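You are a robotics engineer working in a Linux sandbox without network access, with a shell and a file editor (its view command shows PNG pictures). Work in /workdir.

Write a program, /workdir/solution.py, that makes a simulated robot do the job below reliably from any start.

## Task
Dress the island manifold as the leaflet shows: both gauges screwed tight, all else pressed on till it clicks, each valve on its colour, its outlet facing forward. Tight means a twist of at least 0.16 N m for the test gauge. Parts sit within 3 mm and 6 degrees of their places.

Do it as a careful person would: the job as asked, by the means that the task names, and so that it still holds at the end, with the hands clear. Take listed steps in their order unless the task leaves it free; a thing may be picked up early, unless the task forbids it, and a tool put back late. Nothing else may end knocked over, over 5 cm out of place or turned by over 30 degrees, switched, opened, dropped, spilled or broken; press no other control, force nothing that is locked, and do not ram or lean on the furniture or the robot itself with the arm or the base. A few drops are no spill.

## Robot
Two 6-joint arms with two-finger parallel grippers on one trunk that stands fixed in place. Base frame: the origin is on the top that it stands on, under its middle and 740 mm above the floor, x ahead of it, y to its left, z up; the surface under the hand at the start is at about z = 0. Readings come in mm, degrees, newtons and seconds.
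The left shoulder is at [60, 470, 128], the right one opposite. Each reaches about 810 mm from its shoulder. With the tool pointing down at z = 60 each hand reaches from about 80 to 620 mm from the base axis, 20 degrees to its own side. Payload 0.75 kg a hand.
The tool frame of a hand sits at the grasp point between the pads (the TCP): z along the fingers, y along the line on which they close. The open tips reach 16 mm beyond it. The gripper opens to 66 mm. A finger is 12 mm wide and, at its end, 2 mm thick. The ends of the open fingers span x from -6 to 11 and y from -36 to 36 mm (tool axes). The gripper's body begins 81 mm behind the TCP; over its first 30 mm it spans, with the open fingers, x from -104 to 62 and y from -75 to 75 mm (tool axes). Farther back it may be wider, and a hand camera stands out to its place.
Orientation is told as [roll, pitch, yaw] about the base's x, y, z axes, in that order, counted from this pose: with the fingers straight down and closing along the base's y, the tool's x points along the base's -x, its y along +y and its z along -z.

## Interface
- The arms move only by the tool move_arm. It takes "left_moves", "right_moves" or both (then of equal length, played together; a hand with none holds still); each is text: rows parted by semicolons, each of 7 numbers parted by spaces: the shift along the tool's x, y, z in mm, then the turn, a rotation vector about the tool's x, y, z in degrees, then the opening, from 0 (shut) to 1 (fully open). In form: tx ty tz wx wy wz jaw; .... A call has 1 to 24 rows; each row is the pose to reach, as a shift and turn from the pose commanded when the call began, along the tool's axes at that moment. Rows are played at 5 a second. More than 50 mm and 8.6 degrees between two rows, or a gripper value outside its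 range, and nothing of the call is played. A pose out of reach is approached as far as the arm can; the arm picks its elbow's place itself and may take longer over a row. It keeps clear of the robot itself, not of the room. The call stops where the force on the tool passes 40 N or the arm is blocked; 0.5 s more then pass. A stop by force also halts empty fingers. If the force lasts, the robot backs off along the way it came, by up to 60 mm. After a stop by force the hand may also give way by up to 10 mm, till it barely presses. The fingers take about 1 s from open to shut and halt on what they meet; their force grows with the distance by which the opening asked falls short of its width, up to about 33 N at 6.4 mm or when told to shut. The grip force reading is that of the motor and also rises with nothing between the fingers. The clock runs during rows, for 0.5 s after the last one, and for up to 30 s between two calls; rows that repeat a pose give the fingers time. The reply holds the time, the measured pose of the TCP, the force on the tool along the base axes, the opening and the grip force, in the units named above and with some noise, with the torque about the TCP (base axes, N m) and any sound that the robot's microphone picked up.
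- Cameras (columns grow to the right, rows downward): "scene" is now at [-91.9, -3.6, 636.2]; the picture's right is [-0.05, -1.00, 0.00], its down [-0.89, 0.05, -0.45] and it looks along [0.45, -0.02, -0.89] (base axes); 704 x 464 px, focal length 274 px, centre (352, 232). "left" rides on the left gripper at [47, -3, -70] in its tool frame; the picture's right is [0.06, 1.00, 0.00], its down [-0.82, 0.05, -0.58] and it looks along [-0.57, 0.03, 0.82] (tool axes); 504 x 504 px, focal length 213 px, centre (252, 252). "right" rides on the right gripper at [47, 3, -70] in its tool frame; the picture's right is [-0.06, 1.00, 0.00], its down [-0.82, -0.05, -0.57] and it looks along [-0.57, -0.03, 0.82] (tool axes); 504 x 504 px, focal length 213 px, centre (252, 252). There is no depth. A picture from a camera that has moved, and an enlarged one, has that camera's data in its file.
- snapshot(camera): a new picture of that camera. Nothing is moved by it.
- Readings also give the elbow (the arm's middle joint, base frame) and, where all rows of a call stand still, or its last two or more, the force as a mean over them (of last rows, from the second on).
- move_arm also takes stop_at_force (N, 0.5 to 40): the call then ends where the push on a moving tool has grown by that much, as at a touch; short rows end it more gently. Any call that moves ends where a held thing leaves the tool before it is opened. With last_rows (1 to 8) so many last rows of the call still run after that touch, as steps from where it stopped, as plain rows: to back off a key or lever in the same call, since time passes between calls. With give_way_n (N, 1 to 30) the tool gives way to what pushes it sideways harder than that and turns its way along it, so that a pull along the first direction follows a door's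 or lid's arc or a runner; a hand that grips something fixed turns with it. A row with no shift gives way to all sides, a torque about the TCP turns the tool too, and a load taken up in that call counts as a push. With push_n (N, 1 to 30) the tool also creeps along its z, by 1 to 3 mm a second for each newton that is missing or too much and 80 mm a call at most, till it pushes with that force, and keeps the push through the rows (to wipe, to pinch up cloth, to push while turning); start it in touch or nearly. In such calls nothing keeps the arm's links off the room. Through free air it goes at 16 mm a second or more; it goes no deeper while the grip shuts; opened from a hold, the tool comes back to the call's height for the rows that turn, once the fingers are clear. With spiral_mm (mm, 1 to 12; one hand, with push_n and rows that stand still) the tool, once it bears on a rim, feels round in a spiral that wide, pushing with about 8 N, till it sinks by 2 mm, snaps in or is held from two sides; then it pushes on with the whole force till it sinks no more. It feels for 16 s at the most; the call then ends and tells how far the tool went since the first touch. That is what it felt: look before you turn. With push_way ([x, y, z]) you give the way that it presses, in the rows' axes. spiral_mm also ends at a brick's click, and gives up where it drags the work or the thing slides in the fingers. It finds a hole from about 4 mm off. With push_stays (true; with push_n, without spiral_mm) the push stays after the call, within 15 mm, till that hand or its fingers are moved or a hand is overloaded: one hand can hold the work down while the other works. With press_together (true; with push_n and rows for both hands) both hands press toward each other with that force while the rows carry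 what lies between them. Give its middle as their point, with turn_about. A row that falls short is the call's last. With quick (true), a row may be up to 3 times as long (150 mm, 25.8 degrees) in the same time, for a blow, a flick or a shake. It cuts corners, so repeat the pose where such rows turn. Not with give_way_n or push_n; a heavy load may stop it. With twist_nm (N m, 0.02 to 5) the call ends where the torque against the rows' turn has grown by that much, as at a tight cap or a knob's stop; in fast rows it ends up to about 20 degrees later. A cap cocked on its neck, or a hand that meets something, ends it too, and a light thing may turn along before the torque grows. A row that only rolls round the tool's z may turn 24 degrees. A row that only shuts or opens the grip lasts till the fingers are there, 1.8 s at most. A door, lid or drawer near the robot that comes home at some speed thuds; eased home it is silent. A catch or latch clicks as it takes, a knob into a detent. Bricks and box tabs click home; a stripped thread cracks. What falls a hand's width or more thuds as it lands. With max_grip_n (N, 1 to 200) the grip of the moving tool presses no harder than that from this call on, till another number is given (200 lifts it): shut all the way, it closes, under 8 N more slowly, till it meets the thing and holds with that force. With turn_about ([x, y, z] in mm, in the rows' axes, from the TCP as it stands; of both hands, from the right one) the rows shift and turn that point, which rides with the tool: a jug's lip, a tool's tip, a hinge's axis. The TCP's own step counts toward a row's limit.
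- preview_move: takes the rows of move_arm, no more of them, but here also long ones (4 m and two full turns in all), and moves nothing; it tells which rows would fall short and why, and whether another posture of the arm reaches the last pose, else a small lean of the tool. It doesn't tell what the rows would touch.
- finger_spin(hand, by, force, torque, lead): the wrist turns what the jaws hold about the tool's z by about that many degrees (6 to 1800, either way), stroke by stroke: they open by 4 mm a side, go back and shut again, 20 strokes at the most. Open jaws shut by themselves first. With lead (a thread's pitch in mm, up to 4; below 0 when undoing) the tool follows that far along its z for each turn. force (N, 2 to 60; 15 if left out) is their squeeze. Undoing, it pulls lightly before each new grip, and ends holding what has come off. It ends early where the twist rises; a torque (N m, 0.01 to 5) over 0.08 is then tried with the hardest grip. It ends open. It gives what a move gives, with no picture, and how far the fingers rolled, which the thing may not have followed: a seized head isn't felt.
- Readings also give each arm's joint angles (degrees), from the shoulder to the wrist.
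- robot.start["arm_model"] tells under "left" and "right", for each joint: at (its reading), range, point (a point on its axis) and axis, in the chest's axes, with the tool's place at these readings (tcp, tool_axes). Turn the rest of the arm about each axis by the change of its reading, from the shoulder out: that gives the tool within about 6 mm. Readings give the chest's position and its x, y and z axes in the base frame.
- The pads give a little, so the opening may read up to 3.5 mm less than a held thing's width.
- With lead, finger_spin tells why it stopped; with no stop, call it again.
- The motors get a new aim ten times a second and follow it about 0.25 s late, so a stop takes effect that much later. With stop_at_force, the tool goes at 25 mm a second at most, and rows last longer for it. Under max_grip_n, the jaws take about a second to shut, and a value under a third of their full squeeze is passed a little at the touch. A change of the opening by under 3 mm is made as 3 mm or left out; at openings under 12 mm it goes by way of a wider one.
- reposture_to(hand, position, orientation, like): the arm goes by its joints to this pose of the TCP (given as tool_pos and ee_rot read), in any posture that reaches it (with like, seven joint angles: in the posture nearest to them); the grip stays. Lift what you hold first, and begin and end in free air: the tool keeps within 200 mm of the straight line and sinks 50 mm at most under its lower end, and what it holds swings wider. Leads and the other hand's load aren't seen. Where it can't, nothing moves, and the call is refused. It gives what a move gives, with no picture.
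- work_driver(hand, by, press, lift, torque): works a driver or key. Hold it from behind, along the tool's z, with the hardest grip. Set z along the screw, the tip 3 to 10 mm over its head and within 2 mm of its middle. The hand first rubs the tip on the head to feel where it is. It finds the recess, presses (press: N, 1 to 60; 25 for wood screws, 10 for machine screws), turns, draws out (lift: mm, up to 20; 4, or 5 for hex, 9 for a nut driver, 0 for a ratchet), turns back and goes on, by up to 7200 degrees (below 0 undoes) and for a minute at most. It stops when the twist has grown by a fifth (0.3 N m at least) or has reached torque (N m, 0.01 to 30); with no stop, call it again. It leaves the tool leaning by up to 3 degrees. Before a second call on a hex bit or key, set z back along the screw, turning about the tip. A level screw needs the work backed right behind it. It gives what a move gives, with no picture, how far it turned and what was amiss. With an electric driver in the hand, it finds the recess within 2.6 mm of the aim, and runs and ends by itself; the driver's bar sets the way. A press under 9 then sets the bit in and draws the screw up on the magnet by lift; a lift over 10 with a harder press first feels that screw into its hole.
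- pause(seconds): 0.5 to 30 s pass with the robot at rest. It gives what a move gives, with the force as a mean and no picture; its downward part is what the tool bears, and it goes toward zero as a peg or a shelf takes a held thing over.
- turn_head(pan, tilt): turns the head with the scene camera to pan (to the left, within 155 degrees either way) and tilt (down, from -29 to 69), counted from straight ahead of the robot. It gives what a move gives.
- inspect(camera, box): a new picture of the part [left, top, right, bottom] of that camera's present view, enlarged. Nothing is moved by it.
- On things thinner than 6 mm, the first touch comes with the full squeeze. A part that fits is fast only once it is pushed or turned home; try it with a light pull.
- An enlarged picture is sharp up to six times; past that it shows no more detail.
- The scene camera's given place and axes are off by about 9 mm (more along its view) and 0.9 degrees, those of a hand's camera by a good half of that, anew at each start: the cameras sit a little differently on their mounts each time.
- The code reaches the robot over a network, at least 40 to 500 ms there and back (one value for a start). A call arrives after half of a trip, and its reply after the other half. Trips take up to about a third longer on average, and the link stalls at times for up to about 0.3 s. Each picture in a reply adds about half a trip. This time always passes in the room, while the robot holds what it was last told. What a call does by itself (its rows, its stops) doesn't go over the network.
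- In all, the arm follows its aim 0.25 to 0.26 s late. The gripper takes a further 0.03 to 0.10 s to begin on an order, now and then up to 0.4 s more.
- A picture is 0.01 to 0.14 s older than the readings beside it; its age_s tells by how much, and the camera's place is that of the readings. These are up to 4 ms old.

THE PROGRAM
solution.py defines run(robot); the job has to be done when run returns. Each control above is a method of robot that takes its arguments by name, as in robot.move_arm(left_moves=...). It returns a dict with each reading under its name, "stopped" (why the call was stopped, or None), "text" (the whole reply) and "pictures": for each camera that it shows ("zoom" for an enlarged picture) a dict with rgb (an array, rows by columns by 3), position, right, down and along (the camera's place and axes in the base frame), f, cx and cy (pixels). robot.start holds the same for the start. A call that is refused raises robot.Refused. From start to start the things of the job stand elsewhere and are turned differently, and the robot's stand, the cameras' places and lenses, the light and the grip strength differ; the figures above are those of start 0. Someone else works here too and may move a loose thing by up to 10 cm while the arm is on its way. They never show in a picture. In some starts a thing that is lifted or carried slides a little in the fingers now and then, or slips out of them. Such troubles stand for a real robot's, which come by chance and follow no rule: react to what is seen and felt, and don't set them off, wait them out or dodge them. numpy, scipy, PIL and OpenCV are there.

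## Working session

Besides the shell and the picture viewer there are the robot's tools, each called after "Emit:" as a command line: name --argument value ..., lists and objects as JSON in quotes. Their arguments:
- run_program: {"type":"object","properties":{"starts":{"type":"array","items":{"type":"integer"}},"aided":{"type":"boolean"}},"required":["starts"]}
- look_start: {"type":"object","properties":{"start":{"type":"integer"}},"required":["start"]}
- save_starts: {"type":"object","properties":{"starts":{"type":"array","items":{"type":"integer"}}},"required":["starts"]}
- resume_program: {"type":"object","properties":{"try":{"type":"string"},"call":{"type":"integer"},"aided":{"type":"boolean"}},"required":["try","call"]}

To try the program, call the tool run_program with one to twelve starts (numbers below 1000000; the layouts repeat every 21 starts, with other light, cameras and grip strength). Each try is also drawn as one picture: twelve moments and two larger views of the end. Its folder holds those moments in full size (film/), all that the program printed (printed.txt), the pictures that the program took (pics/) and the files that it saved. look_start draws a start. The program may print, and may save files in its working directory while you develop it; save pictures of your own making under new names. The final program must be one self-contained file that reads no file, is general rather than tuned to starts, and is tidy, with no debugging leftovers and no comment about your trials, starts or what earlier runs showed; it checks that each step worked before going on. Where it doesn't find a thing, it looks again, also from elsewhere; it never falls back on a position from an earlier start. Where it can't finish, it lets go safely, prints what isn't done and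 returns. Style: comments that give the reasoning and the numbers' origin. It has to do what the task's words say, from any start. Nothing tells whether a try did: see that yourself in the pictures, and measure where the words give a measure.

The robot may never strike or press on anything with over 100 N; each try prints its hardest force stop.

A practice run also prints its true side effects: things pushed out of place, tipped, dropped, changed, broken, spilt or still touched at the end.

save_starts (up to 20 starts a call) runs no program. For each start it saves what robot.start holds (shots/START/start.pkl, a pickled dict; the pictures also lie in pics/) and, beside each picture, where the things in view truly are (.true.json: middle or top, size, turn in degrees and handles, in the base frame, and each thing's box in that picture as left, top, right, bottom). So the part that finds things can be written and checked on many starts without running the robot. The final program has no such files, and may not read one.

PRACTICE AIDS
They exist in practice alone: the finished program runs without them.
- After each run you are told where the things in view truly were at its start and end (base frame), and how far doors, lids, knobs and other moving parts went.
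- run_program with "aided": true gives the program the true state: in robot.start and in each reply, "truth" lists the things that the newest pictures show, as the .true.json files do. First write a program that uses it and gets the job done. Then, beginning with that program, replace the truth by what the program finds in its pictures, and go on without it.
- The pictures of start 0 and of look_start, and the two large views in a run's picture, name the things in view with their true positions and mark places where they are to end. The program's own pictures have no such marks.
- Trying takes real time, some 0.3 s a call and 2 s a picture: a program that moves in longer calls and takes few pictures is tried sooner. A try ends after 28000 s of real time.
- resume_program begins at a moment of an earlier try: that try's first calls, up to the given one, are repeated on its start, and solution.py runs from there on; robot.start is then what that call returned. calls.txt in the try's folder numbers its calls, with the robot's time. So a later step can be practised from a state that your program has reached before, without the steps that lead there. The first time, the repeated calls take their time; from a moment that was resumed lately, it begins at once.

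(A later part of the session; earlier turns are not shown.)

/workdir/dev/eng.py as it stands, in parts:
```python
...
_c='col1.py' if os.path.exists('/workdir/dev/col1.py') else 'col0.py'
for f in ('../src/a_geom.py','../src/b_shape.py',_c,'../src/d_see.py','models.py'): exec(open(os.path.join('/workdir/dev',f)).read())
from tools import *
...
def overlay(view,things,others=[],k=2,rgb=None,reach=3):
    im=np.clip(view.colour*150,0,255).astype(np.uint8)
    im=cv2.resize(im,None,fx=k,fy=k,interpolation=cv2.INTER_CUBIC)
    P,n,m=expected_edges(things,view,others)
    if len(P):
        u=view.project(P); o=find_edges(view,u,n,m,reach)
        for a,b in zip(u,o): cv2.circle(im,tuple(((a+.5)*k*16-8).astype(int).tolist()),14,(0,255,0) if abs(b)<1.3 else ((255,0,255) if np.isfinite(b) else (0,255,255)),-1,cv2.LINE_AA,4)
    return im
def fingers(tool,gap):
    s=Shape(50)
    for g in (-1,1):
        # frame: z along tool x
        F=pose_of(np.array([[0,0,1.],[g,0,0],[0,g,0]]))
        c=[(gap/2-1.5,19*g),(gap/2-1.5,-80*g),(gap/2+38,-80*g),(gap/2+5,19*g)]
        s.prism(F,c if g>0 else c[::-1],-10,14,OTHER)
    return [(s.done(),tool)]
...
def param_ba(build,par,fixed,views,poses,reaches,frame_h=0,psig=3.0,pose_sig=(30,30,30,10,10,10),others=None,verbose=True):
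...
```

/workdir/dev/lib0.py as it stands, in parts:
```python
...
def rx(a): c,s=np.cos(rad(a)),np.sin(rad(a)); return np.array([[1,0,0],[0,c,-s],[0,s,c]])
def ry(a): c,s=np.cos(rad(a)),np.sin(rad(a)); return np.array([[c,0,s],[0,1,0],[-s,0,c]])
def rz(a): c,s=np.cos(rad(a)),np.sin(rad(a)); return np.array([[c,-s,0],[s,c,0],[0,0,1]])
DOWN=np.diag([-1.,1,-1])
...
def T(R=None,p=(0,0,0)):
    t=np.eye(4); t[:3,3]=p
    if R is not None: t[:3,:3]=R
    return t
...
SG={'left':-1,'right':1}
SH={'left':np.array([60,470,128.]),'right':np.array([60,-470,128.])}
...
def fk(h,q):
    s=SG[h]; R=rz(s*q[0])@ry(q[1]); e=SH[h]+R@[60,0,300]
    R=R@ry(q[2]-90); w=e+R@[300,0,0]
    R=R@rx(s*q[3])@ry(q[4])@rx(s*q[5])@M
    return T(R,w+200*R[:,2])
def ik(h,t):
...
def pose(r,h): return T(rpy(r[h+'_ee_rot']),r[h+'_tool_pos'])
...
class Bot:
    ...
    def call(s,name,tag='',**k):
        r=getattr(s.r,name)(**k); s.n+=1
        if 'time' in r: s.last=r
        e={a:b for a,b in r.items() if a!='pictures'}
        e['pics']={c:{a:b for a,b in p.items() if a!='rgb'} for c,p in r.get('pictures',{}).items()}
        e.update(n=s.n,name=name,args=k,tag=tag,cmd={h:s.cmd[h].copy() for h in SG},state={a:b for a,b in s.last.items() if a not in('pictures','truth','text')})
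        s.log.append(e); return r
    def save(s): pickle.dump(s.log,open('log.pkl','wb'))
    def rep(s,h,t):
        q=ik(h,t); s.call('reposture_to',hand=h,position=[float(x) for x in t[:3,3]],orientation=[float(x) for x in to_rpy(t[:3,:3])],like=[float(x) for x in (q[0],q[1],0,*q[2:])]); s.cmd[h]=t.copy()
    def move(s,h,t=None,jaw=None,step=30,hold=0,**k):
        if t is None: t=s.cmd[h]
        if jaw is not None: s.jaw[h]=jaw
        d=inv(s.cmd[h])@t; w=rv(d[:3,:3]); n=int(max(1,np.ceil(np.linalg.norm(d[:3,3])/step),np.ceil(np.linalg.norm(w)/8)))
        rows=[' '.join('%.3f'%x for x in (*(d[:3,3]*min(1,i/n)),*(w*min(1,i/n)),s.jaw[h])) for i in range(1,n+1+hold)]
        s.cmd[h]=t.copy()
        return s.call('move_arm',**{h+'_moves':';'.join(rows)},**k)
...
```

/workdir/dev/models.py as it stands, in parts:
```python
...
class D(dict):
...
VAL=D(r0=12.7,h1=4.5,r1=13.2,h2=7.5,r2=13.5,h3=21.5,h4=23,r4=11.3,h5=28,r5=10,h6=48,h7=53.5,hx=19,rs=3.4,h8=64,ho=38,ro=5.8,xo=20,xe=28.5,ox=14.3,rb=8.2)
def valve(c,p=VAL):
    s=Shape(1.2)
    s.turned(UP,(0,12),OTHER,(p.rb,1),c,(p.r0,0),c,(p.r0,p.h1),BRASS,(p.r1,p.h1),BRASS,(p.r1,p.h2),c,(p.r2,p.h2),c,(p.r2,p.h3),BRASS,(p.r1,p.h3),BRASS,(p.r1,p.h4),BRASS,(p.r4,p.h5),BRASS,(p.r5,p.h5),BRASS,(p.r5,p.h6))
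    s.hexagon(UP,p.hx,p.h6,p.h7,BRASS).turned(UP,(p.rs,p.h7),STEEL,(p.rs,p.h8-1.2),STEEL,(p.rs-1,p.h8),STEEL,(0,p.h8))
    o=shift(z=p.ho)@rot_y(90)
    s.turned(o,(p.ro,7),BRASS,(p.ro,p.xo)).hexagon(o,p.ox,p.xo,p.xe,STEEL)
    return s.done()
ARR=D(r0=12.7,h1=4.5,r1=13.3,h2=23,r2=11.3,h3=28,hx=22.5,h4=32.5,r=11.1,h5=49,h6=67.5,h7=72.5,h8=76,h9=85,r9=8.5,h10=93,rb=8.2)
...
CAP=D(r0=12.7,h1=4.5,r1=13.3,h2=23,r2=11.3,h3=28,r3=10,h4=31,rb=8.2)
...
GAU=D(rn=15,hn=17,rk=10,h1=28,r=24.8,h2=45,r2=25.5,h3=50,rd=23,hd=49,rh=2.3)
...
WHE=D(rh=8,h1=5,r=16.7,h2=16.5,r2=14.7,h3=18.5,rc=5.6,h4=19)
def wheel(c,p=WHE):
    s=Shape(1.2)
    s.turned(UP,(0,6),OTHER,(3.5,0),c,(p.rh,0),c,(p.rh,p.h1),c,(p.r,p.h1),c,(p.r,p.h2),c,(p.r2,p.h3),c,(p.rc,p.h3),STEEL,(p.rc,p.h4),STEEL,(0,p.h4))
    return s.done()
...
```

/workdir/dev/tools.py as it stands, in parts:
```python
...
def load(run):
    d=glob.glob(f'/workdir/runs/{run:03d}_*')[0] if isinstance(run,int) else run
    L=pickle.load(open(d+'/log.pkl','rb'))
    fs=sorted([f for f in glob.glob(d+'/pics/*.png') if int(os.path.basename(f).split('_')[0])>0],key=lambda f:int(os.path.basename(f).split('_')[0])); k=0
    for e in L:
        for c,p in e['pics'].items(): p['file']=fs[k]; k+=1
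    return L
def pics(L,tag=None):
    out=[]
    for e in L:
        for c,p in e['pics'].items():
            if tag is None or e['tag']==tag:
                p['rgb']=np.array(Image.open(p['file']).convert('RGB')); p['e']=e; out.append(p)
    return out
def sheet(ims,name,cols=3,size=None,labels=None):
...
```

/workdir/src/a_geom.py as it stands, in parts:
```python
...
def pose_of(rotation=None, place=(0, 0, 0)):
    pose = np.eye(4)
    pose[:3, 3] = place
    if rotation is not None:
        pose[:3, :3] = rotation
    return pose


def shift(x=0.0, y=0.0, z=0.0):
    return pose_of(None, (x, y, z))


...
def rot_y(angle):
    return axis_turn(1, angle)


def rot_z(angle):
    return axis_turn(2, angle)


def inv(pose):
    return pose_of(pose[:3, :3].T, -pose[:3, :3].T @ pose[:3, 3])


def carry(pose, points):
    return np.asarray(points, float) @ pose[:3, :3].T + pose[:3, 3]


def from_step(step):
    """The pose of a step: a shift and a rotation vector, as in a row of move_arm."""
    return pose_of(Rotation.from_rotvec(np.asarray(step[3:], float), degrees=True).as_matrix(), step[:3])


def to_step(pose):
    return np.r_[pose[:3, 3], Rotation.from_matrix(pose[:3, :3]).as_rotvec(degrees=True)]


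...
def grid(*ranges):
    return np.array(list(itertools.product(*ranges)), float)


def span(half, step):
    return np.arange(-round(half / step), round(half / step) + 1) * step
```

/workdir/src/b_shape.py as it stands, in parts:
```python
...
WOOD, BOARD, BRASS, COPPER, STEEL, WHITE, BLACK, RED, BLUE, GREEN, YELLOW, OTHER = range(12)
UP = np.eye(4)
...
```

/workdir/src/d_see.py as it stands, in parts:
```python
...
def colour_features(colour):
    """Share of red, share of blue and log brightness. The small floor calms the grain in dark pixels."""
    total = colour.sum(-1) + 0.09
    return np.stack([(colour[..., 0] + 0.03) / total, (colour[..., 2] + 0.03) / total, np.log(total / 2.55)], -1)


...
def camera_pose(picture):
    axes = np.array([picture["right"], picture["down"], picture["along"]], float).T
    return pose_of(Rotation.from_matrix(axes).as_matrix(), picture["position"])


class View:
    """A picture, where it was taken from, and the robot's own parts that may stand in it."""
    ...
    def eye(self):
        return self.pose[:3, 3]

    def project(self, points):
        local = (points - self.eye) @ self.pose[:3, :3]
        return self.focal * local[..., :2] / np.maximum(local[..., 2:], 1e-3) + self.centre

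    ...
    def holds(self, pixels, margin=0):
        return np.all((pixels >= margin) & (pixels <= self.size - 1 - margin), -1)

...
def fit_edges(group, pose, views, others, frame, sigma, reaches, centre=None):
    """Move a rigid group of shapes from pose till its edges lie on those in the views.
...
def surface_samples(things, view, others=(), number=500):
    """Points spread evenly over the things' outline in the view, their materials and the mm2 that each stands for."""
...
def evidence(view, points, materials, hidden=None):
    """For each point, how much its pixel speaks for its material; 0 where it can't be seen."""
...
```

```bash
cd /workdir/dev; export OMP_NUM_THREADS=1 OPENBLAS_NUM_THREADS=1; python3 - <<'EOF'
import re
s=open('models.py').read()
s=re.sub(r'MAN=D\(.*?\)\n','MAN=D(row=42,ye=150,yn=90,y1=25,dy=60,zt=45.7,rt=13.9,zs=87.4,rs=7.6,rb=6.05,zc=65.3,rc=11.5,zb=18.00,bx0=-89,bx1=89,by0=-200,by1=200,sl=16.4,rsl=14.7,re=17.1,re2=16,ze=89.6,zr=86.7,rr=15,rh=16.2,yh0=134,yh1=175.3,yend=-182.40,ycap=-173.3,rcap=15.2,yc1=119.5,yc2=-125.2,wc=6.5,rcl=15.2,zn=78.8,zh=65.5,hx=21.7,rn=7.8,xl0=-86.7,xl1=-69.5,yl0=124.8,yl1=174.9,yo0=-115.1,yo1=15,ta=90,tw=5.50,tl=17,tr=15,xr=66,zra=10,wr=8)\n',s,count=1,flags=re.S)
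open('models.py','w').write(s)
EOF
cat > t4.py <<'EOF'
from eng import *
from scipy.optimize import least_squares
O=[o for o in pickle.load(open('man3.pkl','rb')) if o[2]!='scene' and o[5]>.58]
def camnom(h):
    s=-lib0.SG[h]
    return pose_of(Rotation.from_matrix(np.array([[.06*s,.998,0],[-.8165,.049*s,-.5755],[-.5745,.0345*s,.8178]]).T).as_matrix(),[47.2,-2.8*s,-69.5])
data={h:[] for h in('left','right')}
for o in O:
    h=o[2]; cr=camera_pose(o[1]); tool=cr@inv(camnom(h)); q=lib0.ik(h,tool); qc=lib0.ik(h,o[7][h])
    data[h].append((q,inv(o[4])@cr,qc,o[8],o[4]))
def frames(h,q):
    s=lib0.SG[h]; R=lib0.rz(s*q[0]); ax=[R[:,2]*s,R[:,1]]; pts=[lib0.SH[h]]*2
    R=R@lib0.ry(q[1]); e=lib0.SH[h]+R@[60,0,300]; ax.append(R[:,1]); pts.append(e)
    R=R@lib0.ry(q[2]-90); w=e+R@[300,0,0]; ax.append(R[:,0]*s); R=R@lib0.rx(s*q[3]); ax.append(R[:,1]); R=R@lib0.ry(q[4]); ax.append(R[:,0]*s); pts+=[w]*3
    return np.array(ax),np.array(pts),e,w
def torque(h,q):
    ax,pts,e,w=frames(h,q); t=lib0.fk(h,q)
    ms=[(.8,lib0.SH[h]+(e-lib0.SH[h])*.7,2),(.7,(e+w)/2,3),(.85,carry(t,[-15,0,-110]),6)]
    return np.array([sum(m*np.cross(c-pts[j],[0,0,-9.81e-3])@ax[j] for m,c,n in ms if j<n) for j in range(6)])
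def run(mode):
    n=24
    def model(v,h,d):
        w=v[3+n*(h=='right'):][:n]; q=d[0]; tau=torque(h,q)
        dq=w[:6]+(w[12:18]*tau if 'c' in mode else 0)+(w[18:24]*np.tanh(tau/.03) if 'b' in mode else 0)
        return lib0.fk(h,q+dq)@from_step(w[6:12])@camnom(h)
    def errs(v,h):
        TM=shift(v[0],v[1],0)@rot_z(v[2]); out=[]
        for d in data[h]:
            a=model(v,h,d)@inv(camnom(h)); b=TM@d[1]@inv(camnom(h))
            out.append(np.r_[b[:3,3]-a[:3,3],to_step(b@inv(a))[3:]])
        return np.array(out)
    sg=np.r_[[3]*6,[3]*3,[.4]*3,[2]*6,[1]*6]
    def res(v): return np.r_[np.concatenate([(errs(v,h)/[.5,.5,.5,.2,.2,.2]).ravel() for h in data]),v[3:]/np.r_[sg,sg]]
    s=least_squares(res,np.r_[322,12,0,np.zeros(2*n)]); v=s.x; print(mode,v[:3])
    for h in data:
        print(h,'rms',errs(v,h).std(0)); print(v[3+n*(h=='right'):][:n].reshape(4,6))
    if mode=='cb':
      for h in data:
        TM=shift(v[0],v[1],0)@rot_z(v[2]); w=v[3+n*(h=='right'):][:n]
        for d in data[h][:14]:
            qt=lib0.ik(h,TM@d[1]@inv(from_step(w[6:12])@camnom(h))); print(qt-d[0],torque(h,d[0]),d[2]-d[0])
for m in ('','c','cb'): run(m)
EOF
python3 t4.py
```

```text
 [318.28  10.8   -0.06]
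left rms [0.6  0.34 0.66 0.18 0.18 0.06]
[[ 1.34  0.31 -0.16 -3.43  0.02  1.17]
 [ 1.38  3.61 -3.69 -0.36 -0.24 -0.02]
 [-0.   -0.    0.   -0.    0.   -0.  ]
 [ 0.   -0.    0.    0.    0.   -0.  ]]
right rms [0.65 0.34 0.36 0.22 0.21 0.07]
[[ 1.18  0.5  -0.56 -1.93  0.27 -0.18]
 [-4.06 -1.18  7.51  0.31  0.41 -0.  ]
 [ 0.    0.    0.    0.    0.    0.  ]
 [ 0.    0.    0.    0.    0.    0.  ]]
c [319.41  10.7   -0.05]
left rms [0.61 0.37 0.58 0.15 0.2  0.05]
[[ 1.22  0.77  0.44 -3.43  0.01  1.09]
 [ 1.34  3.76 -3.88 -0.38 -0.24 -0.02]
 [ 0.   -0.05 -0.22 -0.26  0.37  0.09]
 [ 0.    0.   -0.   -0.   -0.   -0.  ]]
right rms [0.59 0.37 0.29 0.18 0.24 0.05]
[[ 1.06  0.81 -0.27 -1.91  0.23 -0.3 ]
 [-4.05 -1.38  7.28  0.32  0.4  -0.01]
 [-0.   -0.03 -0.12 -0.34  0.36  0.78]
 [ 0.    0.    0.    0.    0.    0.  ]]
cb [319.42  10.7   -0.04]
left rms [0.59 0.38 0.58 0.15 0.21 0.05]
[[ 1.23  0.7   0.36 -3.44  0.02  1.09]
 [ 1.33  3.75 -3.87 -0.38 -0.25 -0.02]
 [ 0.   -0.05 -0.21 -0.06  0.22  0.1 ]
 [ 0.    0.08  0.04 -0.05  0.03  0.  ]]
right rms [0.58 0.39 0.29 0.18 0.24 0.06]
[[ 1.06  0.72 -0.43 -1.91  0.25 -0.3 ]
 [-4.07 -1.42  7.32  0.33  0.4  -0.01]
 [ 0.   -0.03 -0.06 -0.07  0.39 -0.01]
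 [-0.    0.08 -0.05 -0.06 -0.01  0.07]]
[ 1.31  0.41 -0.3  -3.39  0.03  1.24] [ 0.    5.08  3.58 -0.1   0.05  0.02] [-0.05 -0.09 -0.82 -0.03  0.   -0.19]
[ 1.32  0.57 -0.52 -3.33  0.11  1.24] [ 0.    6.23  3.39 -0.31 -0.12  0.04] [-0.16 -0.55 -0.36  0.34 -0.22 -0.33]
[ 1.17  0.72 -1.02 -3.42  0.4   1.11] [ 0.    8.68  3.36 -0.08 -0.1  -0.02] [-0.02 -0.58 -0.28  0.07 -0.07  0.03]
[ 1.44  0.33 -0.28 -3.79 -0.05  1.49] [ 0.    5.14  3.61 -0.13  0.18 -0.03] [-0.2  -1.52 -0.01  0.1  -0.24 -0.36]
[ 1.09  0.43 -0.34 -3.34  0.05  0.95] [ 0.    6.63  3.4   0.25 -0.12 -0.04] [ 0.14 -0.51 -0.35 -0.4  -0.16  0.03]
[ 1.29  0.64 -0.55 -3.54  0.25  1.21] [ 0.    6.04  3.73 -0.02  0.2  -0.02] [-0.18 -1.72 -0.    0.16 -0.32 -0.22]
[ 1.56  0.27 -0.13 -3.8  -0.2   1.36] [ 0.    6.31  3.61 -0.14  0.09  0.02] [ 0.11 -0.38 -0.6   0.24  0.06  0.2 ]
[ 1.2   0.64 -0.53 -3.5   0.23  1.1 ] [0.   6.8  3.62 0.26 0.1  0.03] [-0.12 -0.32 -0.13 -0.23 -0.2   0.08]
[ 1.25  0.58 -0.7  -3.5   0.22  1.2 ] [ 0.    7.99  3.46 -0.13 -0.07 -0.02] [ 0.02 -0.35 -0.7   0.37  0.18  0.16]
[ 1.28  0.64 -0.67 -3.38  0.3   1.2 ] [ 0.    6.51  3.42  0.19 -0.1  -0.03] [ 0.03 -1.71 -0.07 -0.22  0.13 -0.17]
[ 1.21  0.39 -0.35 -3.42  0.    1.09] [ 0.    7.05  3.47 -0.15 -0.05 -0.  ] [-0.18 -0.44 -0.51  0.24 -0.2  -0.06]
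[ 1.24  0.5  -0.45 -3.56  0.11  1.22] [ 0.    6.51  3.61 -0.11  0.15  0.01] [-0.01 -1.88  0.25  0.23 -0.62 -0.16]
[ 1.2   0.67 -0.63 -3.51  0.28  1.1 ] [0.   7.05 3.64 0.11 0.13 0.03] [-0.15 -0.35 -0.66 -0.1   0.06 -0.19]
[ 0.97  1.13 -1.61 -3.18  0.82  0.87] [ 0.    8.1   3.32  0.12 -0.11 -0.03] [-0.16 -0.57 -0.24 -0.06 -0.04 -0.21]
[ 1.13  0.3  -0.2  -1.83 -0.17 -0.21] [ 0.    4.43  3.7  -0.2   0.21  0.01] [ 0.39 -0.41  0.04  0.05 -0.46  0.23]
[ 1.15  0.88 -1.26 -2.08  0.65 -0.25] [ 0.    8.08  3.45  0.08 -0.01  0.  ] [ 0.2  -0.14 -1.39 -0.01  0.62  0.26]
[ 1.02  0.97 -1.36 -1.98  0.75 -0.4 ] [0.   8.14 3.51 0.14 0.01 0.01] [-0.01 -0.73 -0.96 -0.16  0.46  0.47]
[ 1.17  0.85 -1.   -2.21  0.57 -0.07] [0.   6.53 3.69 0.15 0.18 0.04] [ 0.25 -1.73 -0.26 -0.14 -0.08 -0.22]
[ 0.95  0.91 -1.21 -1.8   0.66 -0.43] [ 0.    7.09  3.64  0.02  0.11 -0.01] [ 0.19 -0.27 -1.12 -0.18  0.33  0.14]
[ 1.32  0.06  0.13 -2.21 -0.48  0.11] [ 0.    5.37  3.72 -0.1   0.21 -0.02] [ 0.09 -1.23 -0.48  0.05  0.14  0.14]
[ 1.02  0.63 -0.83 -1.82  0.22 -0.22] [ 0.    7.85  3.52 -0.2   0.01  0.02] [ 0.28 -0.33 -1.11  0.36  0.26  0.68]
[ 0.82  0.8  -1.13 -1.68  0.64 -0.66] [ 0.    7.72  3.52  0.24 -0.01 -0.03] [ 0.05 -1.62 -0.66 -0.15  0.38 -0.04]
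[ 1.14  0.72 -0.88 -2.02  0.44 -0.21] [ 0.    7.39  3.55  0.01  0.02 -0.  ] [-0.   -1.46 -1.02  0.13  0.56  0.  ]
[ 1.27  0.68 -0.79 -2.31  0.52 -0.05] [ 0.    6.86  3.66  0.18  0.12 -0.02] [ 0.18 -1.67 -0.39 -0.54  0.11  0.55]
[ 1.    0.56 -0.64 -1.83  0.21 -0.33] [ 0.    6.86  3.65 -0.05  0.13  0.01] [ 0.01 -0.67 -0.55  0.25  0.51  0.38]
[ 1.14  0.58 -0.55 -1.95  0.19 -0.15] [ 0.    5.52  3.68  0.07  0.17 -0.03] [ 0.5  -1.43 -0.22 -0.47 -0.    0.17]
[ 1.26  0.38 -0.37 -2.04 -0.01 -0.02] [ 0.    5.46  3.63 -0.04  0.12  0.01] [ 0.06 -1.16 -0.47  0.18  0.36  0.4 ]
[ 1.28  0.38 -0.42 -2.1  -0.14 -0.02] [ 0.    6.97  3.56 -0.2   0.04  0.01] [ 0.21 -0.16 -1.19  0.17  0.39  0.49]
```

```bash
cd /workdir/dev; export OMP_NUM_THREADS=1 OPENBLAS_NUM_THREADS=1; cat > cal1.py <<'EOF'
from eng import *
def camnom(h):
    s=-lib0.SG[h]
    return pose_of(Rotation.from_matrix(np.array([[.06*s,.998,0],[-.8165,.049*s,-.5755],[-.5745,.0345*s,.8178]]).T).as_matrix(),[47.2,-2.8*s,-69.5])
CAL={'left':np.array([1.34,.31,-.16,-3.43,.02,1.17,1.38,3.61,-3.69,-.36,-.24,-.02]),'right':np.array([1.18,.5,-.56,-1.93,.27,-.18,-4.06,-1.18,7.51,.31,.41,0])}
TM=shift(318.28,10.8,0)@rot_z(-.06)
wood={'left':(165,143,107),'right':(220,185,137),'scene':(143,114,80)}
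def true_tool(h,read): return lib0.fk(h,lib0.ik(h,read)+CAL[h][:6])
def view1(p,gap=66):
    h=p['e']['args']['camera']; t=true_tool(h,camera_pose(p)@inv(camnom(h)))
    return View(p,t@from_step(CAL[h][6:])@camnom(h),wood[h],fingers(t,gap))
def coarse(S,rests,v,at,half=12,yaws=range(0,360,15)):
    best=(-1e9,None)
    G=np.c_[grid(span(half,2),span(half,2)),np.zeros(len(span(half,2))**2)]
    for r in rests:
        for y in yaws:
            p=shift(*at)@rot_z(y)@r; P,m,a=surface_samples([(S,p)],v)
            sc=evidence(v,P[None]+G[:,None],m).sum(1)*a; i=sc.argmax()
            if sc[i]>best[0]: best=(sc[i],shift(*G[i])@p)
    return best
EOF
cat > t5.py <<'EOF'
from cal1 import *
L=load(6); ims=[]
lie=lambda tilt,roll,z,h: shift(z=z)@rot_y(tilt)@rot_z(roll)@shift(z=-h)
jobs=[('valve',lambda p:valve(BLUE,p),VAL,['r2','rb'],(211,272),[lie(93,69,12,32),lie(93,-69,12,32)],range(0,360,15),32),
('arr',arrester,ARR,['h10','rb'],(361,-346),[lie(92,0,12.5,46)],range(0,360,10),46),
('gauge',gauge,GAU,['r2','h3','rk'],(454,-252),[UP],[0],40),
('wheel',lambda p:wheel(BLUE,p),WHE,['r','h4','rh'],(390,-431),[UP],[0],12),
('cap',cap,CAP,['r1','rb'],(195,-425),[UP],[0],15)]
res={}
for tag,build,par,fixed,at,rests,yaws,hh in jobs:
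    V=[view1(p) for p in pics(L,tag)]; S=build(par); poses=[]
    for v in V:
        sc,p=coarse(S,rests,v,at,yaws=yaws,half=12 if tag!='cap' else 30)
        f=fit_edges([(S,UP)],p,[v],[],pose_of(None,carry(p,[0,0,hh])),[5,5,2,2,2,8],[5,3,2,1.5]); poses.append(f.pose)
    par,poses=param_ba(build,par,fixed,V,poses,[2,2,1.5,1.5,1,1,.7,.7],hh,psig=.5,pose_sig=(3,3,3,1,1,1) if tag in('valve','arr') else (3,3,3,.15,.15,.15),verbose=False)
    C=np.array([carry(p,[0,0,hh]) for p in poses]); E=np.array([v.eye for v in V]); d=C-E
    A=np.concatenate([np.c_[np.eye(3),-x] for x in d]); sol=np.linalg.lstsq(A,E.ravel(),rcond=None)[0]
    print(tag,'centre',sol[:3],'scale %.3f'%sol[3],'res',(A@sol-E.ravel()).std().round(2)); print(np.c_[C,[p[:3,2] for p in poses],[p[:3,0] for p in poses]])
    S=build(par); ims+=[overlay(v,[(S,p)],k=1) for v,p in list(zip(V,poses))[-(2 if tag=='valve' else 1):]]
sheet(ims,'a',3)
EOF
python3 t5.py
```

```text
D(r0=12.24,h1=4.31,r1=13.18,h2=6.95,r2=13.50,h3=18.59,h4=19.69,r4=10.91,h5=25.29,r5=9.76,h6=44.40,h7=50.38,hx=19.45,rs=3.68,h8=61.94,ho=34.86,ro=6.03,xo=17.61,xe=26.04,ox=15.07,rb=8.20)
weak: []
valve centre [203.91 269.24  12.41] scale 1.028 res 0.35
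[[203.82 269.12  17.12   0.37  -0.93  -0.04   0.92   0.38  -0.1 ]
 [203.95 269.36  16.15   0.37  -0.93  -0.05   0.92   0.38  -0.09]
 [204.23 268.67  17.14   0.37  -0.93  -0.05   0.92   0.38  -0.14]
 [204.96 269.01  17.33   0.37  -0.93  -0.05   0.92   0.37  -0.11]
 [203.07 272.15  15.42   0.37  -0.93  -0.05   0.89   0.37  -0.25]]
D(r0=13.06,h1=4.36,r1=13.48,h2=20.46,r2=11.35,h3=27.49,hx=23.10,h4=32.33,r=11.39,h5=48.33,h6=66.80,h7=71.53,h8=74.87,h9=86.13,r9=8.64,h10=93.00,rb=8.20)
weak: []
arr centre [ 363.15 -345.38   11.39] scale 0.997 res 0.41
[[ 363.09 -345.06   10.86   -1.      0.03   -0.04    0.04   -0.     -1.  ]
 [ 363.74 -345.12   10.69   -1.      0.03   -0.03    0.03   -0.     -1.  ]
 [ 363.26 -346.28   10.93   -1.      0.03   -0.03    0.03   -0.     -1.  ]
 [ 362.71 -344.86   11.43   -1.      0.02   -0.02    0.02   -0.     -1.  ]]
D(rn=14.49,hn=17.00,rk=10.00,h1=30.21,r=25.46,h2=46.45,r2=25.50,h3=50.00,rd=23.02,hd=50.06,rh=2.25)
weak: ['hn']
gauge centre [ 453.31 -249.37   38.35] scale 0.994 res 0.34
[[ 453.25 -249.82   38.01   -0.      0.      1.      1.      0.06    0.  ]
 [ 453.89 -249.12   37.24   -0.02   -0.03    1.      1.     -0.      0.02]
 [ 454.03 -248.51   37.81   -0.05   -0.02    1.      1.     -0.      0.05]]
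D(rh=8.00,h1=7.48,r=16.70,h2=16.12,r2=14.64,h3=18.97,rc=5.38,h4=19.00)
weak: []
wheel centre [ 391.85 -429.21   11.24] scale 1.013 res 0.33
[[ 391.87 -429.76   13.16   -0.     -0.      1.      1.     -0.      0.  ]
 [ 390.95 -429.92   12.57   -0.01   -0.01    1.      1.      0.04    0.01]
 [ 390.7  -428.49   12.33   -0.     -0.02    1.      1.      0.      0.  ]]
D(r0=12.70,h1=5.40,r1=13.30,h2=21.61,r2=11.04,h3=27.90,r3=10.25,h4=31.36,rb=8.20)
weak: ['r0', 'h1', 'h2', 'h3', 'h4']
cap centre [ 203.48 -453.43   12.34] scale 1.016 res 0.73
[[ 202.32 -453.69   13.72   -0.      0.04    1.      1.      0.09   -0.  ]
 [ 203.11 -451.78   15.02    0.      0.01    1.      1.     -0.     -0.  ]
 [ 203.76 -450.41   14.78   -0.     -0.01    1.      1.      0.02    0.  ]]
```

View /workdir/pics/a.png

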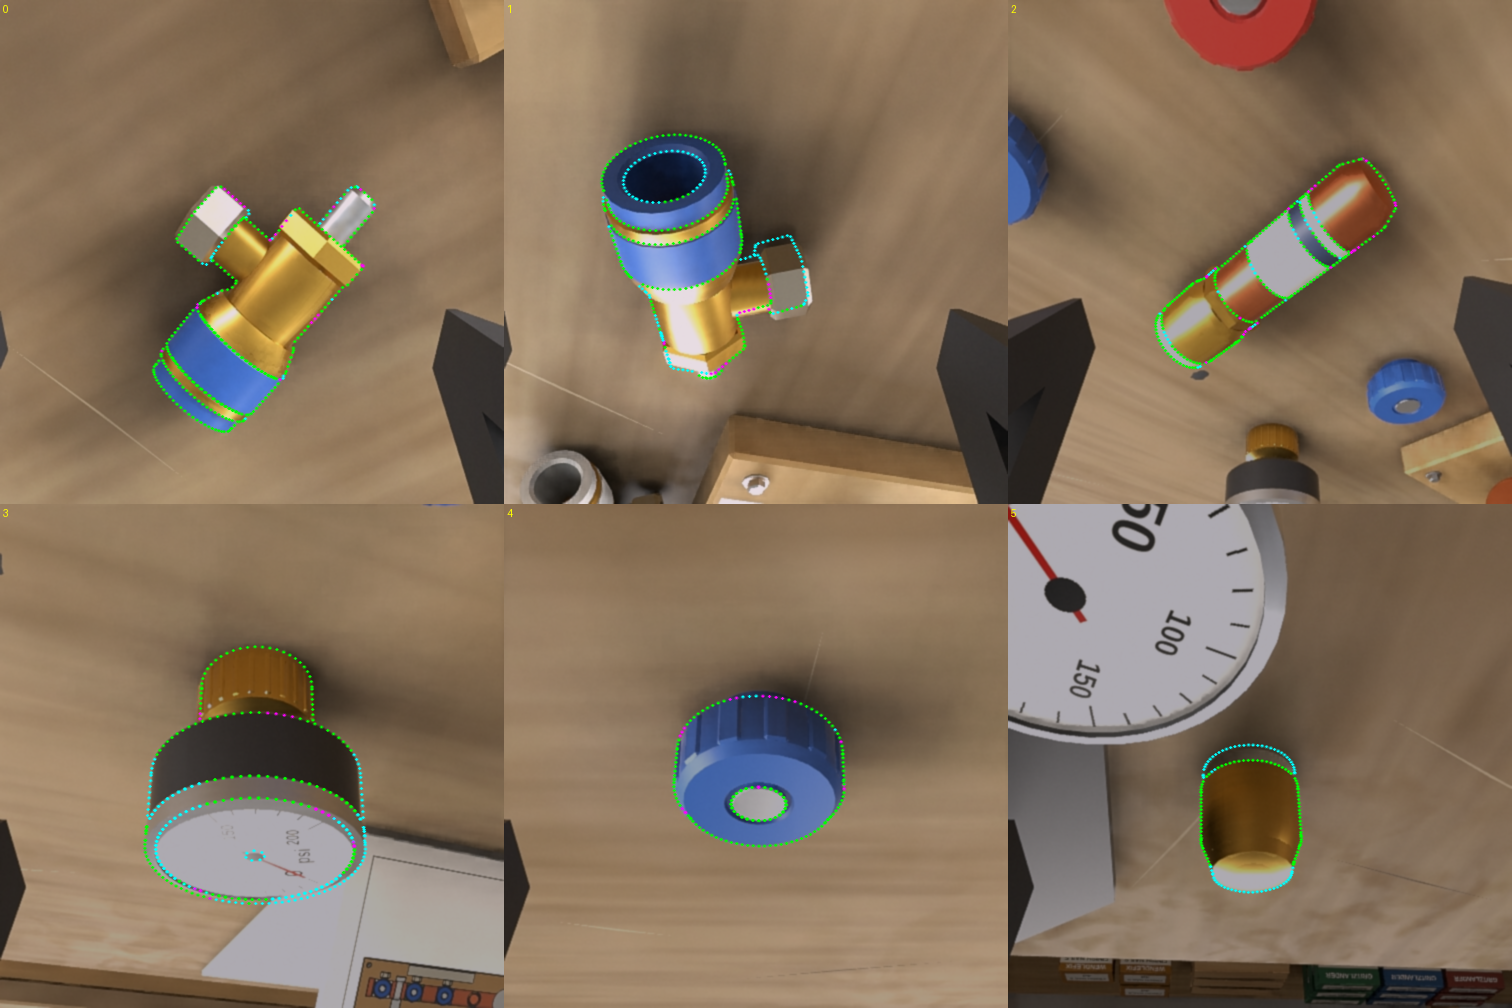

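```bash
cd /workdir
cat > dev/e3.py <<'EOF'
def run(robot):
    b=Bot(robot); h='right'
    R0=np.array([[1,0,0],[0,0,1.],[0,-1,0]]); t0=T(R0,[215,90,290]); q=ik(h,t0); print(q)
    for a in range(-165,166,22):
        q[5]=a; t=fk(h,q)
        if a==-165: b.rep(h,t)
        else: b.move(h,t)
        b.call('pause',seconds=1); b.call('inspect',tag='hull',camera='scene',box=[200,50,560,287])
    b.rep(h,T(DOWN,[300,-250,200]))
    for k,(d,w) in enumerate([((0,0,-60),1),((40,0,0),1),((0,40,0),1),((0,0,3),1),((0,0,-3),1),((1,0,0),1),((0,-1,0),1),((0,0,60),1)]):
        t=b.cmd[h].copy(); t[:3,3]+=d; r=b.move(h,t); print('move',d)
        for i in range(4):
            print('%.1f'%r['time'],np.round(np.array(r[h+'_tool_pos'])-t[:3,3],1),r[h+'_ee_rot'],r[h+'_force']); r=b.call('pause',seconds=.5)
    b.save(); print('.'*1500)
EOF
cat dev/lib0.py dev/e3.py > solution.py
```

```text
(no output)
```

Emit:
run_program --starts '[1]'

```text
start 1: the program ran to its end; ended at 110 s after 89 calls; force stops 0; side effects: none; picture: runs/007_start1/film.png
truly, at the start (base frame, mm): red banded valve middle [492.0, 306.0, 12.0], turned 138.0 degrees; red handwheel middle [308.0, -407.0, 10.0], turned 106.0 degrees; yellow banded valve middle [109.0, 72.0, 12.0], turned -152.0 degrees; red handwheel middle [202.0, -132.0, 10.0], turned -115.0 degrees; blue banded valve middle [211.0, 272.0, 12.0], turned -1.0 degrees; blue handwheel middle [390.0, -431.0, 10.0], turned 19.0 degrees; green banded valve middle [484.0, 417.0, 12.0], turned 165.0 degrees; blue handwheel middle [133.0, -150.0, 10.0], turned 148.0 degrees; white banded valve middle [198.0, 149.0, 12.0], turned 0.0 degrees; blue handwheel middle [369.0, -250.0, 10.0], turned -172.0 degrees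; test gauge middle [163.0, -358.0, 25.0], turned -107.0 degrees; water hammer arrester middle [465.0, 231.0, 12.0], turned -36.0 degrees; red supply pipe middle [376.0, 363.0, 61.0], turned -104.0 degrees; test gauge middle [454.0, -252.0, 25.0], turned -157.0 degrees; water hammer arrester middle [361.0, -346.0, 13.0], turned 178.0 degrees; blue supply pipe middle [362.0, 308.0, 61.0], turned -104.0 degrees
truly, at the end (base frame, mm): red banded valve middle [492.0, 306.0, 12.0], turned 138.0 degrees; red handwheel middle [308.0, -407.0, 10.0], turned 106.0 degrees; yellow banded valve middle [109.0, 72.0, 12.0], turned -152.0 degrees; red handwheel middle [202.0, -132.0, 10.0], turned -115.0 degrees; blue banded valve middle [211.0, 272.0, 12.0], turned -1.0 degrees; blue handwheel middle [390.0, -431.0, 10.0], turned 19.0 degrees; green banded valve middle [484.0, 417.0, 12.0], turned 165.0 degrees; blue handwheel middle [133.0, -150.0, 10.0], turned 148.0 degrees; white banded valve middle [198.0, 149.0, 12.0], turned 0.0 degrees; blue handwheel middle [369.0, -250.0, 10.0], turned -172.0 degrees; test gauge middle [163.0, -358.0, 25.0], turned -107.0 degrees; water hammer arrester middle [465.0, 231.0, 12.0], turned -36.0 degrees; red supply pipe middle [376.0, 363.0, 61.0], turned -104.0 degrees; test gauge middle [454.0, -252.0, 25.0], turned -157.0 degrees; water hammer arrester middle [361.0, -346.0, 13.0], turned 178.0 degrees; blue supply pipe middle [362.0, 308.0, 61.0], turned -104.0 degrees
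 -1.2]
move (0, 0, -3)
86.7 [-1.5 -1.9 -3.3] [-0.4, 0.6, 0.2] [-0.5, -0.4, 1.7]
87.9 [-1.5 -1.9 -3.4] [-0.4, 0.6, 0.2] [-0.7, -0.5, 2.4]
89.2 [-1.5 -1.9 -3.6] [-0.4, 0.6, 0.2] [-0.5, -0.6, 2.2]
90.4 [-1.5 -1.9 -3.7] [-0.4, 0.6, 0.2] [-1.4, 0.3, 2.1]
move (1, 0, 0)
92.6 [-2.8 -2.  -4.7] [-0.5, 0.7, 0.2] [-5.9, -4.3, -0.5]
93.9 [-2.7 -1.9 -4.8] [-0.5, 0.7, 0.2] [-5.1, -4.3, -0.9]
95.1 [-2.6 -1.9 -4.8] [-0.5, 0.7, 0.2] [-4.0, -4.0, -0.6]
96.3 [-2.5 -1.8 -4.8] [-0.5, 0.7, 0.2] [-4.1, -3.7, 0.0]
move (0, -1, 0)
98.5 [-2.3 -0.8 -4.8] [-0.5, 0.7, 0.2] [-1.7, -0.9, -0.3]
99.7 [-2.3 -0.8 -4.8] [-0.5, 0.7, 0.2] [-0.8, -0.5, 0.9]
101.0 [-2.3 -0.8 -4.9] [-0.5, 0.7, 0.2] [-1.8, -1.2, 0.8]
102.2 [-2.3 -0.8 -4.9] [-0.5, 0.7, 0.2] [-1.2, -2.1, 0.7]
move (0, 0, 60)
104.8 [ -1.8  -0.7 -14.3] [-1.3, 1.6, 0.1] [1.5, 0.9, -6.2]
106.0 [ -1.6  -0.6 -13.6] [-1.3, 1.5, 0.1] [1.1, 1.0, -5.4]
107.2 [ -1.5  -0.6 -13.2] [-1.3, 1.5, 0.1] [1.0, 1.6, -5.6]
108.5 [ -1.4  -0.4 -12.7] [-1.2, 1.4, 0.1] [1.9, 1.5, -4.7]
.........................................................................................................................................................................................................................................................................................................................................................................................................................................................................................................................................................................................................................................................................................................................................................................................................................................................................................................................................................................................................................................................................................................................................................................................................................................................................................................................................................................................................................................................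...................................................................................................
```

```bash
cd /workdir/dev; export OMP_NUM_THREADS=1 OPENBLAS_NUM_THREADS=1; head -28 ../runs/007_start1/printed.txt; cat > t6.py <<'EOF'
from cal1 import *
O=pickle.load(open('man3.pkl','rb')); cam=TM@inv(O[0][4])@camera_pose(O[0][1]); print('scene err',to_step(inv(camera_pose(O[0][1]))@cam))
P=pics(load(7),'hull')
g=np.stack(np.meshgrid(np.arange(-150,90,2.),np.arange(-90,91,2.),np.arange(-250,26,2.),indexing='ij'),-1); pts=g.reshape(-1,3); miss=np.zeros(len(pts),int)
for p in P:
    v=View(p,cam,wood['scene']); t=true_tool('right',lib0.pose(p['e']['state'],'right'))
    f=colour_features(v.colour); dark=((f[...,0]<.375)&(f[...,0]>.28)&(f[...,2]<.25)|(f[...,2]<-1.1)).astype(np.uint8)
    dark=cv2.morphologyEx(dark,cv2.MORPH_CLOSE,np.ones((7,7)))
    u=v.project(carry(t,pts)); ins=v.holds(u); c=np.clip(u+.5,0,v.size-1).astype(int); miss+=ins&(dark[c[:,1],c[:,0]]==0)
H=(miss<=1).reshape(g.shape[:3])
for z in list(range(20,-100,-6))+list(range(-100,-250,-10)):
    s=g[:,:,(z+250)//2][H[:,:,(z+250)//2]]
    if len(s):
        o=''
        for lo,hi in ((-150,-60),(-60,-30),(-30,26),(26,90)):
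            k=s[(s[:,0]>=lo)&(s[:,0]<hi)]
            o+=' | x %4d %4d y %4d %4d'%(k[:,0].min(),k[:,0].max(),k[:,1].min(),k[:,1].max()) if len(k) else ' |'+' '*24
        print('%4d'%z,o)
im=lambda a: cv2.resize((255-np.clip(a*12,0,255)).astype(np.uint8),None,fx=3,fy=3,interpolation=cv2.INTER_NEAREST)
sheet([np.dstack([im(H.sum(1).T)]*3),np.dstack([im(H.sum(0).T)]*3),P[3]['rgb'][:,100:600],P[7]['rgb'][:,100:600]],'a',4)
EOF
python3 t6.py
```

```text
[ 66.70543675  11.22486968 102.47456419 133.03124411  32.75148338
 132.01579858]
move (0, 0, -60)
62.6 [-2.   0.  -0.4] [-0.1, 0.4, 0.1] [0.7, 0.6, 3.8]
63.9 [-1.5 -0.6 -1. ] [-0.2, 0.4, 0.1] [0.4, 0.2, 4.2]
65.2 [-1.6 -0.7 -1.2] [-0.2, 0.4, 0.1] [-0.1, 0.7, 3.6]
66.4 [-1.6 -0.8 -1.4] [-0.2, 0.4, 0.1] [-0.2, -0.4, 3.6]
move (40, 0, 0)
68.8 [-4.3 -2.7 -5.6] [-0.4, 0.8, 0.1] [-6.4, -5.8, -2.5]
70.0 [-3.8 -2.4 -5.5] [-0.4, 0.7, 0.1] [-6.2, -5.4, -2.3]
71.2 [-3.7 -2.3 -5.2] [-0.4, 0.7, 0.1] [-6.2, -4.2, -2.9]
72.5 [-3.5 -2.2 -5.1] [-0.4, 0.7, 0.1] [-6.5, -4.1, -2.3]
move (0, 40, 0)
74.9 [-3.5 -3.6 -5.6] [-0.5, 0.8, 0.3] [-5.7, -6.6, -2.0]
76.1 [-3.2 -3.3 -5.4] [-0.5, 0.7, 0.2] [-6.4, -6.2, -2.2]
77.4 [-3.1 -3.1 -5.3] [-0.5, 0.7, 0.2] [-6.9, -5.4, -2.5]
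78.6 [-2.8 -3.  -5.3] [-0.5, 0.7, 0.2] [-5.4, -5.4, -2.5]
move (0, 0, 3)
80.8 [-2.8 -3.2 -6.8] [-0.6, 0.8, 0.2] [-6.7, -6.2, -3.7]
82.0 [-2.7 -3.  -6.6] [-0.6, 0.8, 0.2] [-5.7, -5.0, -2.7]
83.3 [-2.5 -2.9 -6.4] [-0.6, 0.8, 0.2] [-5.1, -5.5, -2.5]
84.5 [-2.4 -2.8 -6.3] [-0.5, 0.7, 0.2] [-4.6, -4.4, -1.2]
move (0, 0, -3)
86.7 [-1.5 -1.9 -3.3] [-0.4, 0.6, 0.2] [-0.5, -0.4, 1.7]
87.9 [-1.5 -1.9 -3.4] [-0.4, 0.6, 0.2] [-0.7, -0.5, 2.4]
89.2 [-1.5 -1.9 -3.6] [-0.4, 0.6, 0.2] [-0.5, -0.6, 2.2]
90.4 [-1.5 -1.9 -3.7] [-0.4, 0.6, 0.2] [-1.4, 0.3, 2.1]
move (1, 0, 0)
scene err [ -2.16   3.63 -18.77  -0.47   0.45   0.56]
   8  |                         |                         | x    0    6 y  -40   40 |                        
   2  |                         |                         | x   -4    8 y  -40   42 |                        
  -4  |                         |                         | x   -8   12 y  -44   46 |                        
 -10  |                         |                         | x  -12   14 y  -58   54 |                        
 -16  |                         |                         | x  -14   16 y  -52   50 |                        
 -22  |                         |                         | x  -18   18 y  -52   52 |                        
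 -28  |                         |                         | x  -18   20 y  -54   56 |                        
 -34  |                         |                         | x  -22   20 y  -54   56 |                        
 -40  |                         |                         | x  -24   22 y  -56   56 |                        
 -46  |                         |                         | x  -28   24 y  -58   58 | x   26   28 y  -50   54
 -52  |                         |                         | x  -30   24 y  -58   58 | x   26   28 y  -52   56
 -58  |                         |                         | x  -24   24 y  -64   66 | x   26   28 y   46   48
 -64  |                         |                         | x  -24   24 y  -64   66 | x   26   26 y   48   48
 -70  |                         |                         | x  -26   22 y  -64   64 |                        
 -76  |                         | x  -42  -32 y  -34   22 | x  -30   24 y  -76   76 | x   26   56 y  -54   66
 -82  |                         | x  -36  -32 y  -26   20 | x  -30   24 y  -76   76 | x   26   60 y  -62   66
 -88  |                         | x  -44  -32 y  -10   12 | x  -30   24 y  -74   74 | x   26   54 y  -10   14
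 -94  |                         | x  -40  -32 y  -10   20 | x  -30   24 y  -72   74 | x   26   38 y  -10   42
-100  | x -106  -72 y  -22   26 | x  -40  -32 y  -22   18 | x  -30   14 y  -24   20 |                        
-110  | x -110  -66 y  -32   30 | x  -42  -32 y  -24   34 | x  -30   12 y  -24   32 |                        
-120  | x -110  -62 y  -36   28 | x  -60  -32 y  -32   38 | x  -30   12 y  -24   32 |                        
-130  | x  -94  -62 y  -24   26 | x  -60  -32 y  -30   24 | x  -30   14 y  -22   20 |                        
-140  |                         |                         | x  -26   24 y  -24   30 |                        
-150  |                         |                         | x  -30   24 y  -30   32 | x   26   30 y  -18   18
-160  |                         |                         | x  -28   24 y  -32   22 | x   26   34 y  -16   22
-190  |                         |                         | x  -30   24 y  -28   30 | x   26   28 y  -14   12
-200  |                         |                         | x  -30   24 y  -28   30 | x   26   28 y  -14   12
-210  |                         |                         | x  -24   24 y  -24   24 |                        
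-220  |                         |                         | x  -22   22 y  -22   22 |                        
-230  |                         |                         | x  -24   24 y  -24   24 |                        
-240  |                         |                         | x  -30   24 y  -30   32 | x   26   30 y  -10   14
```

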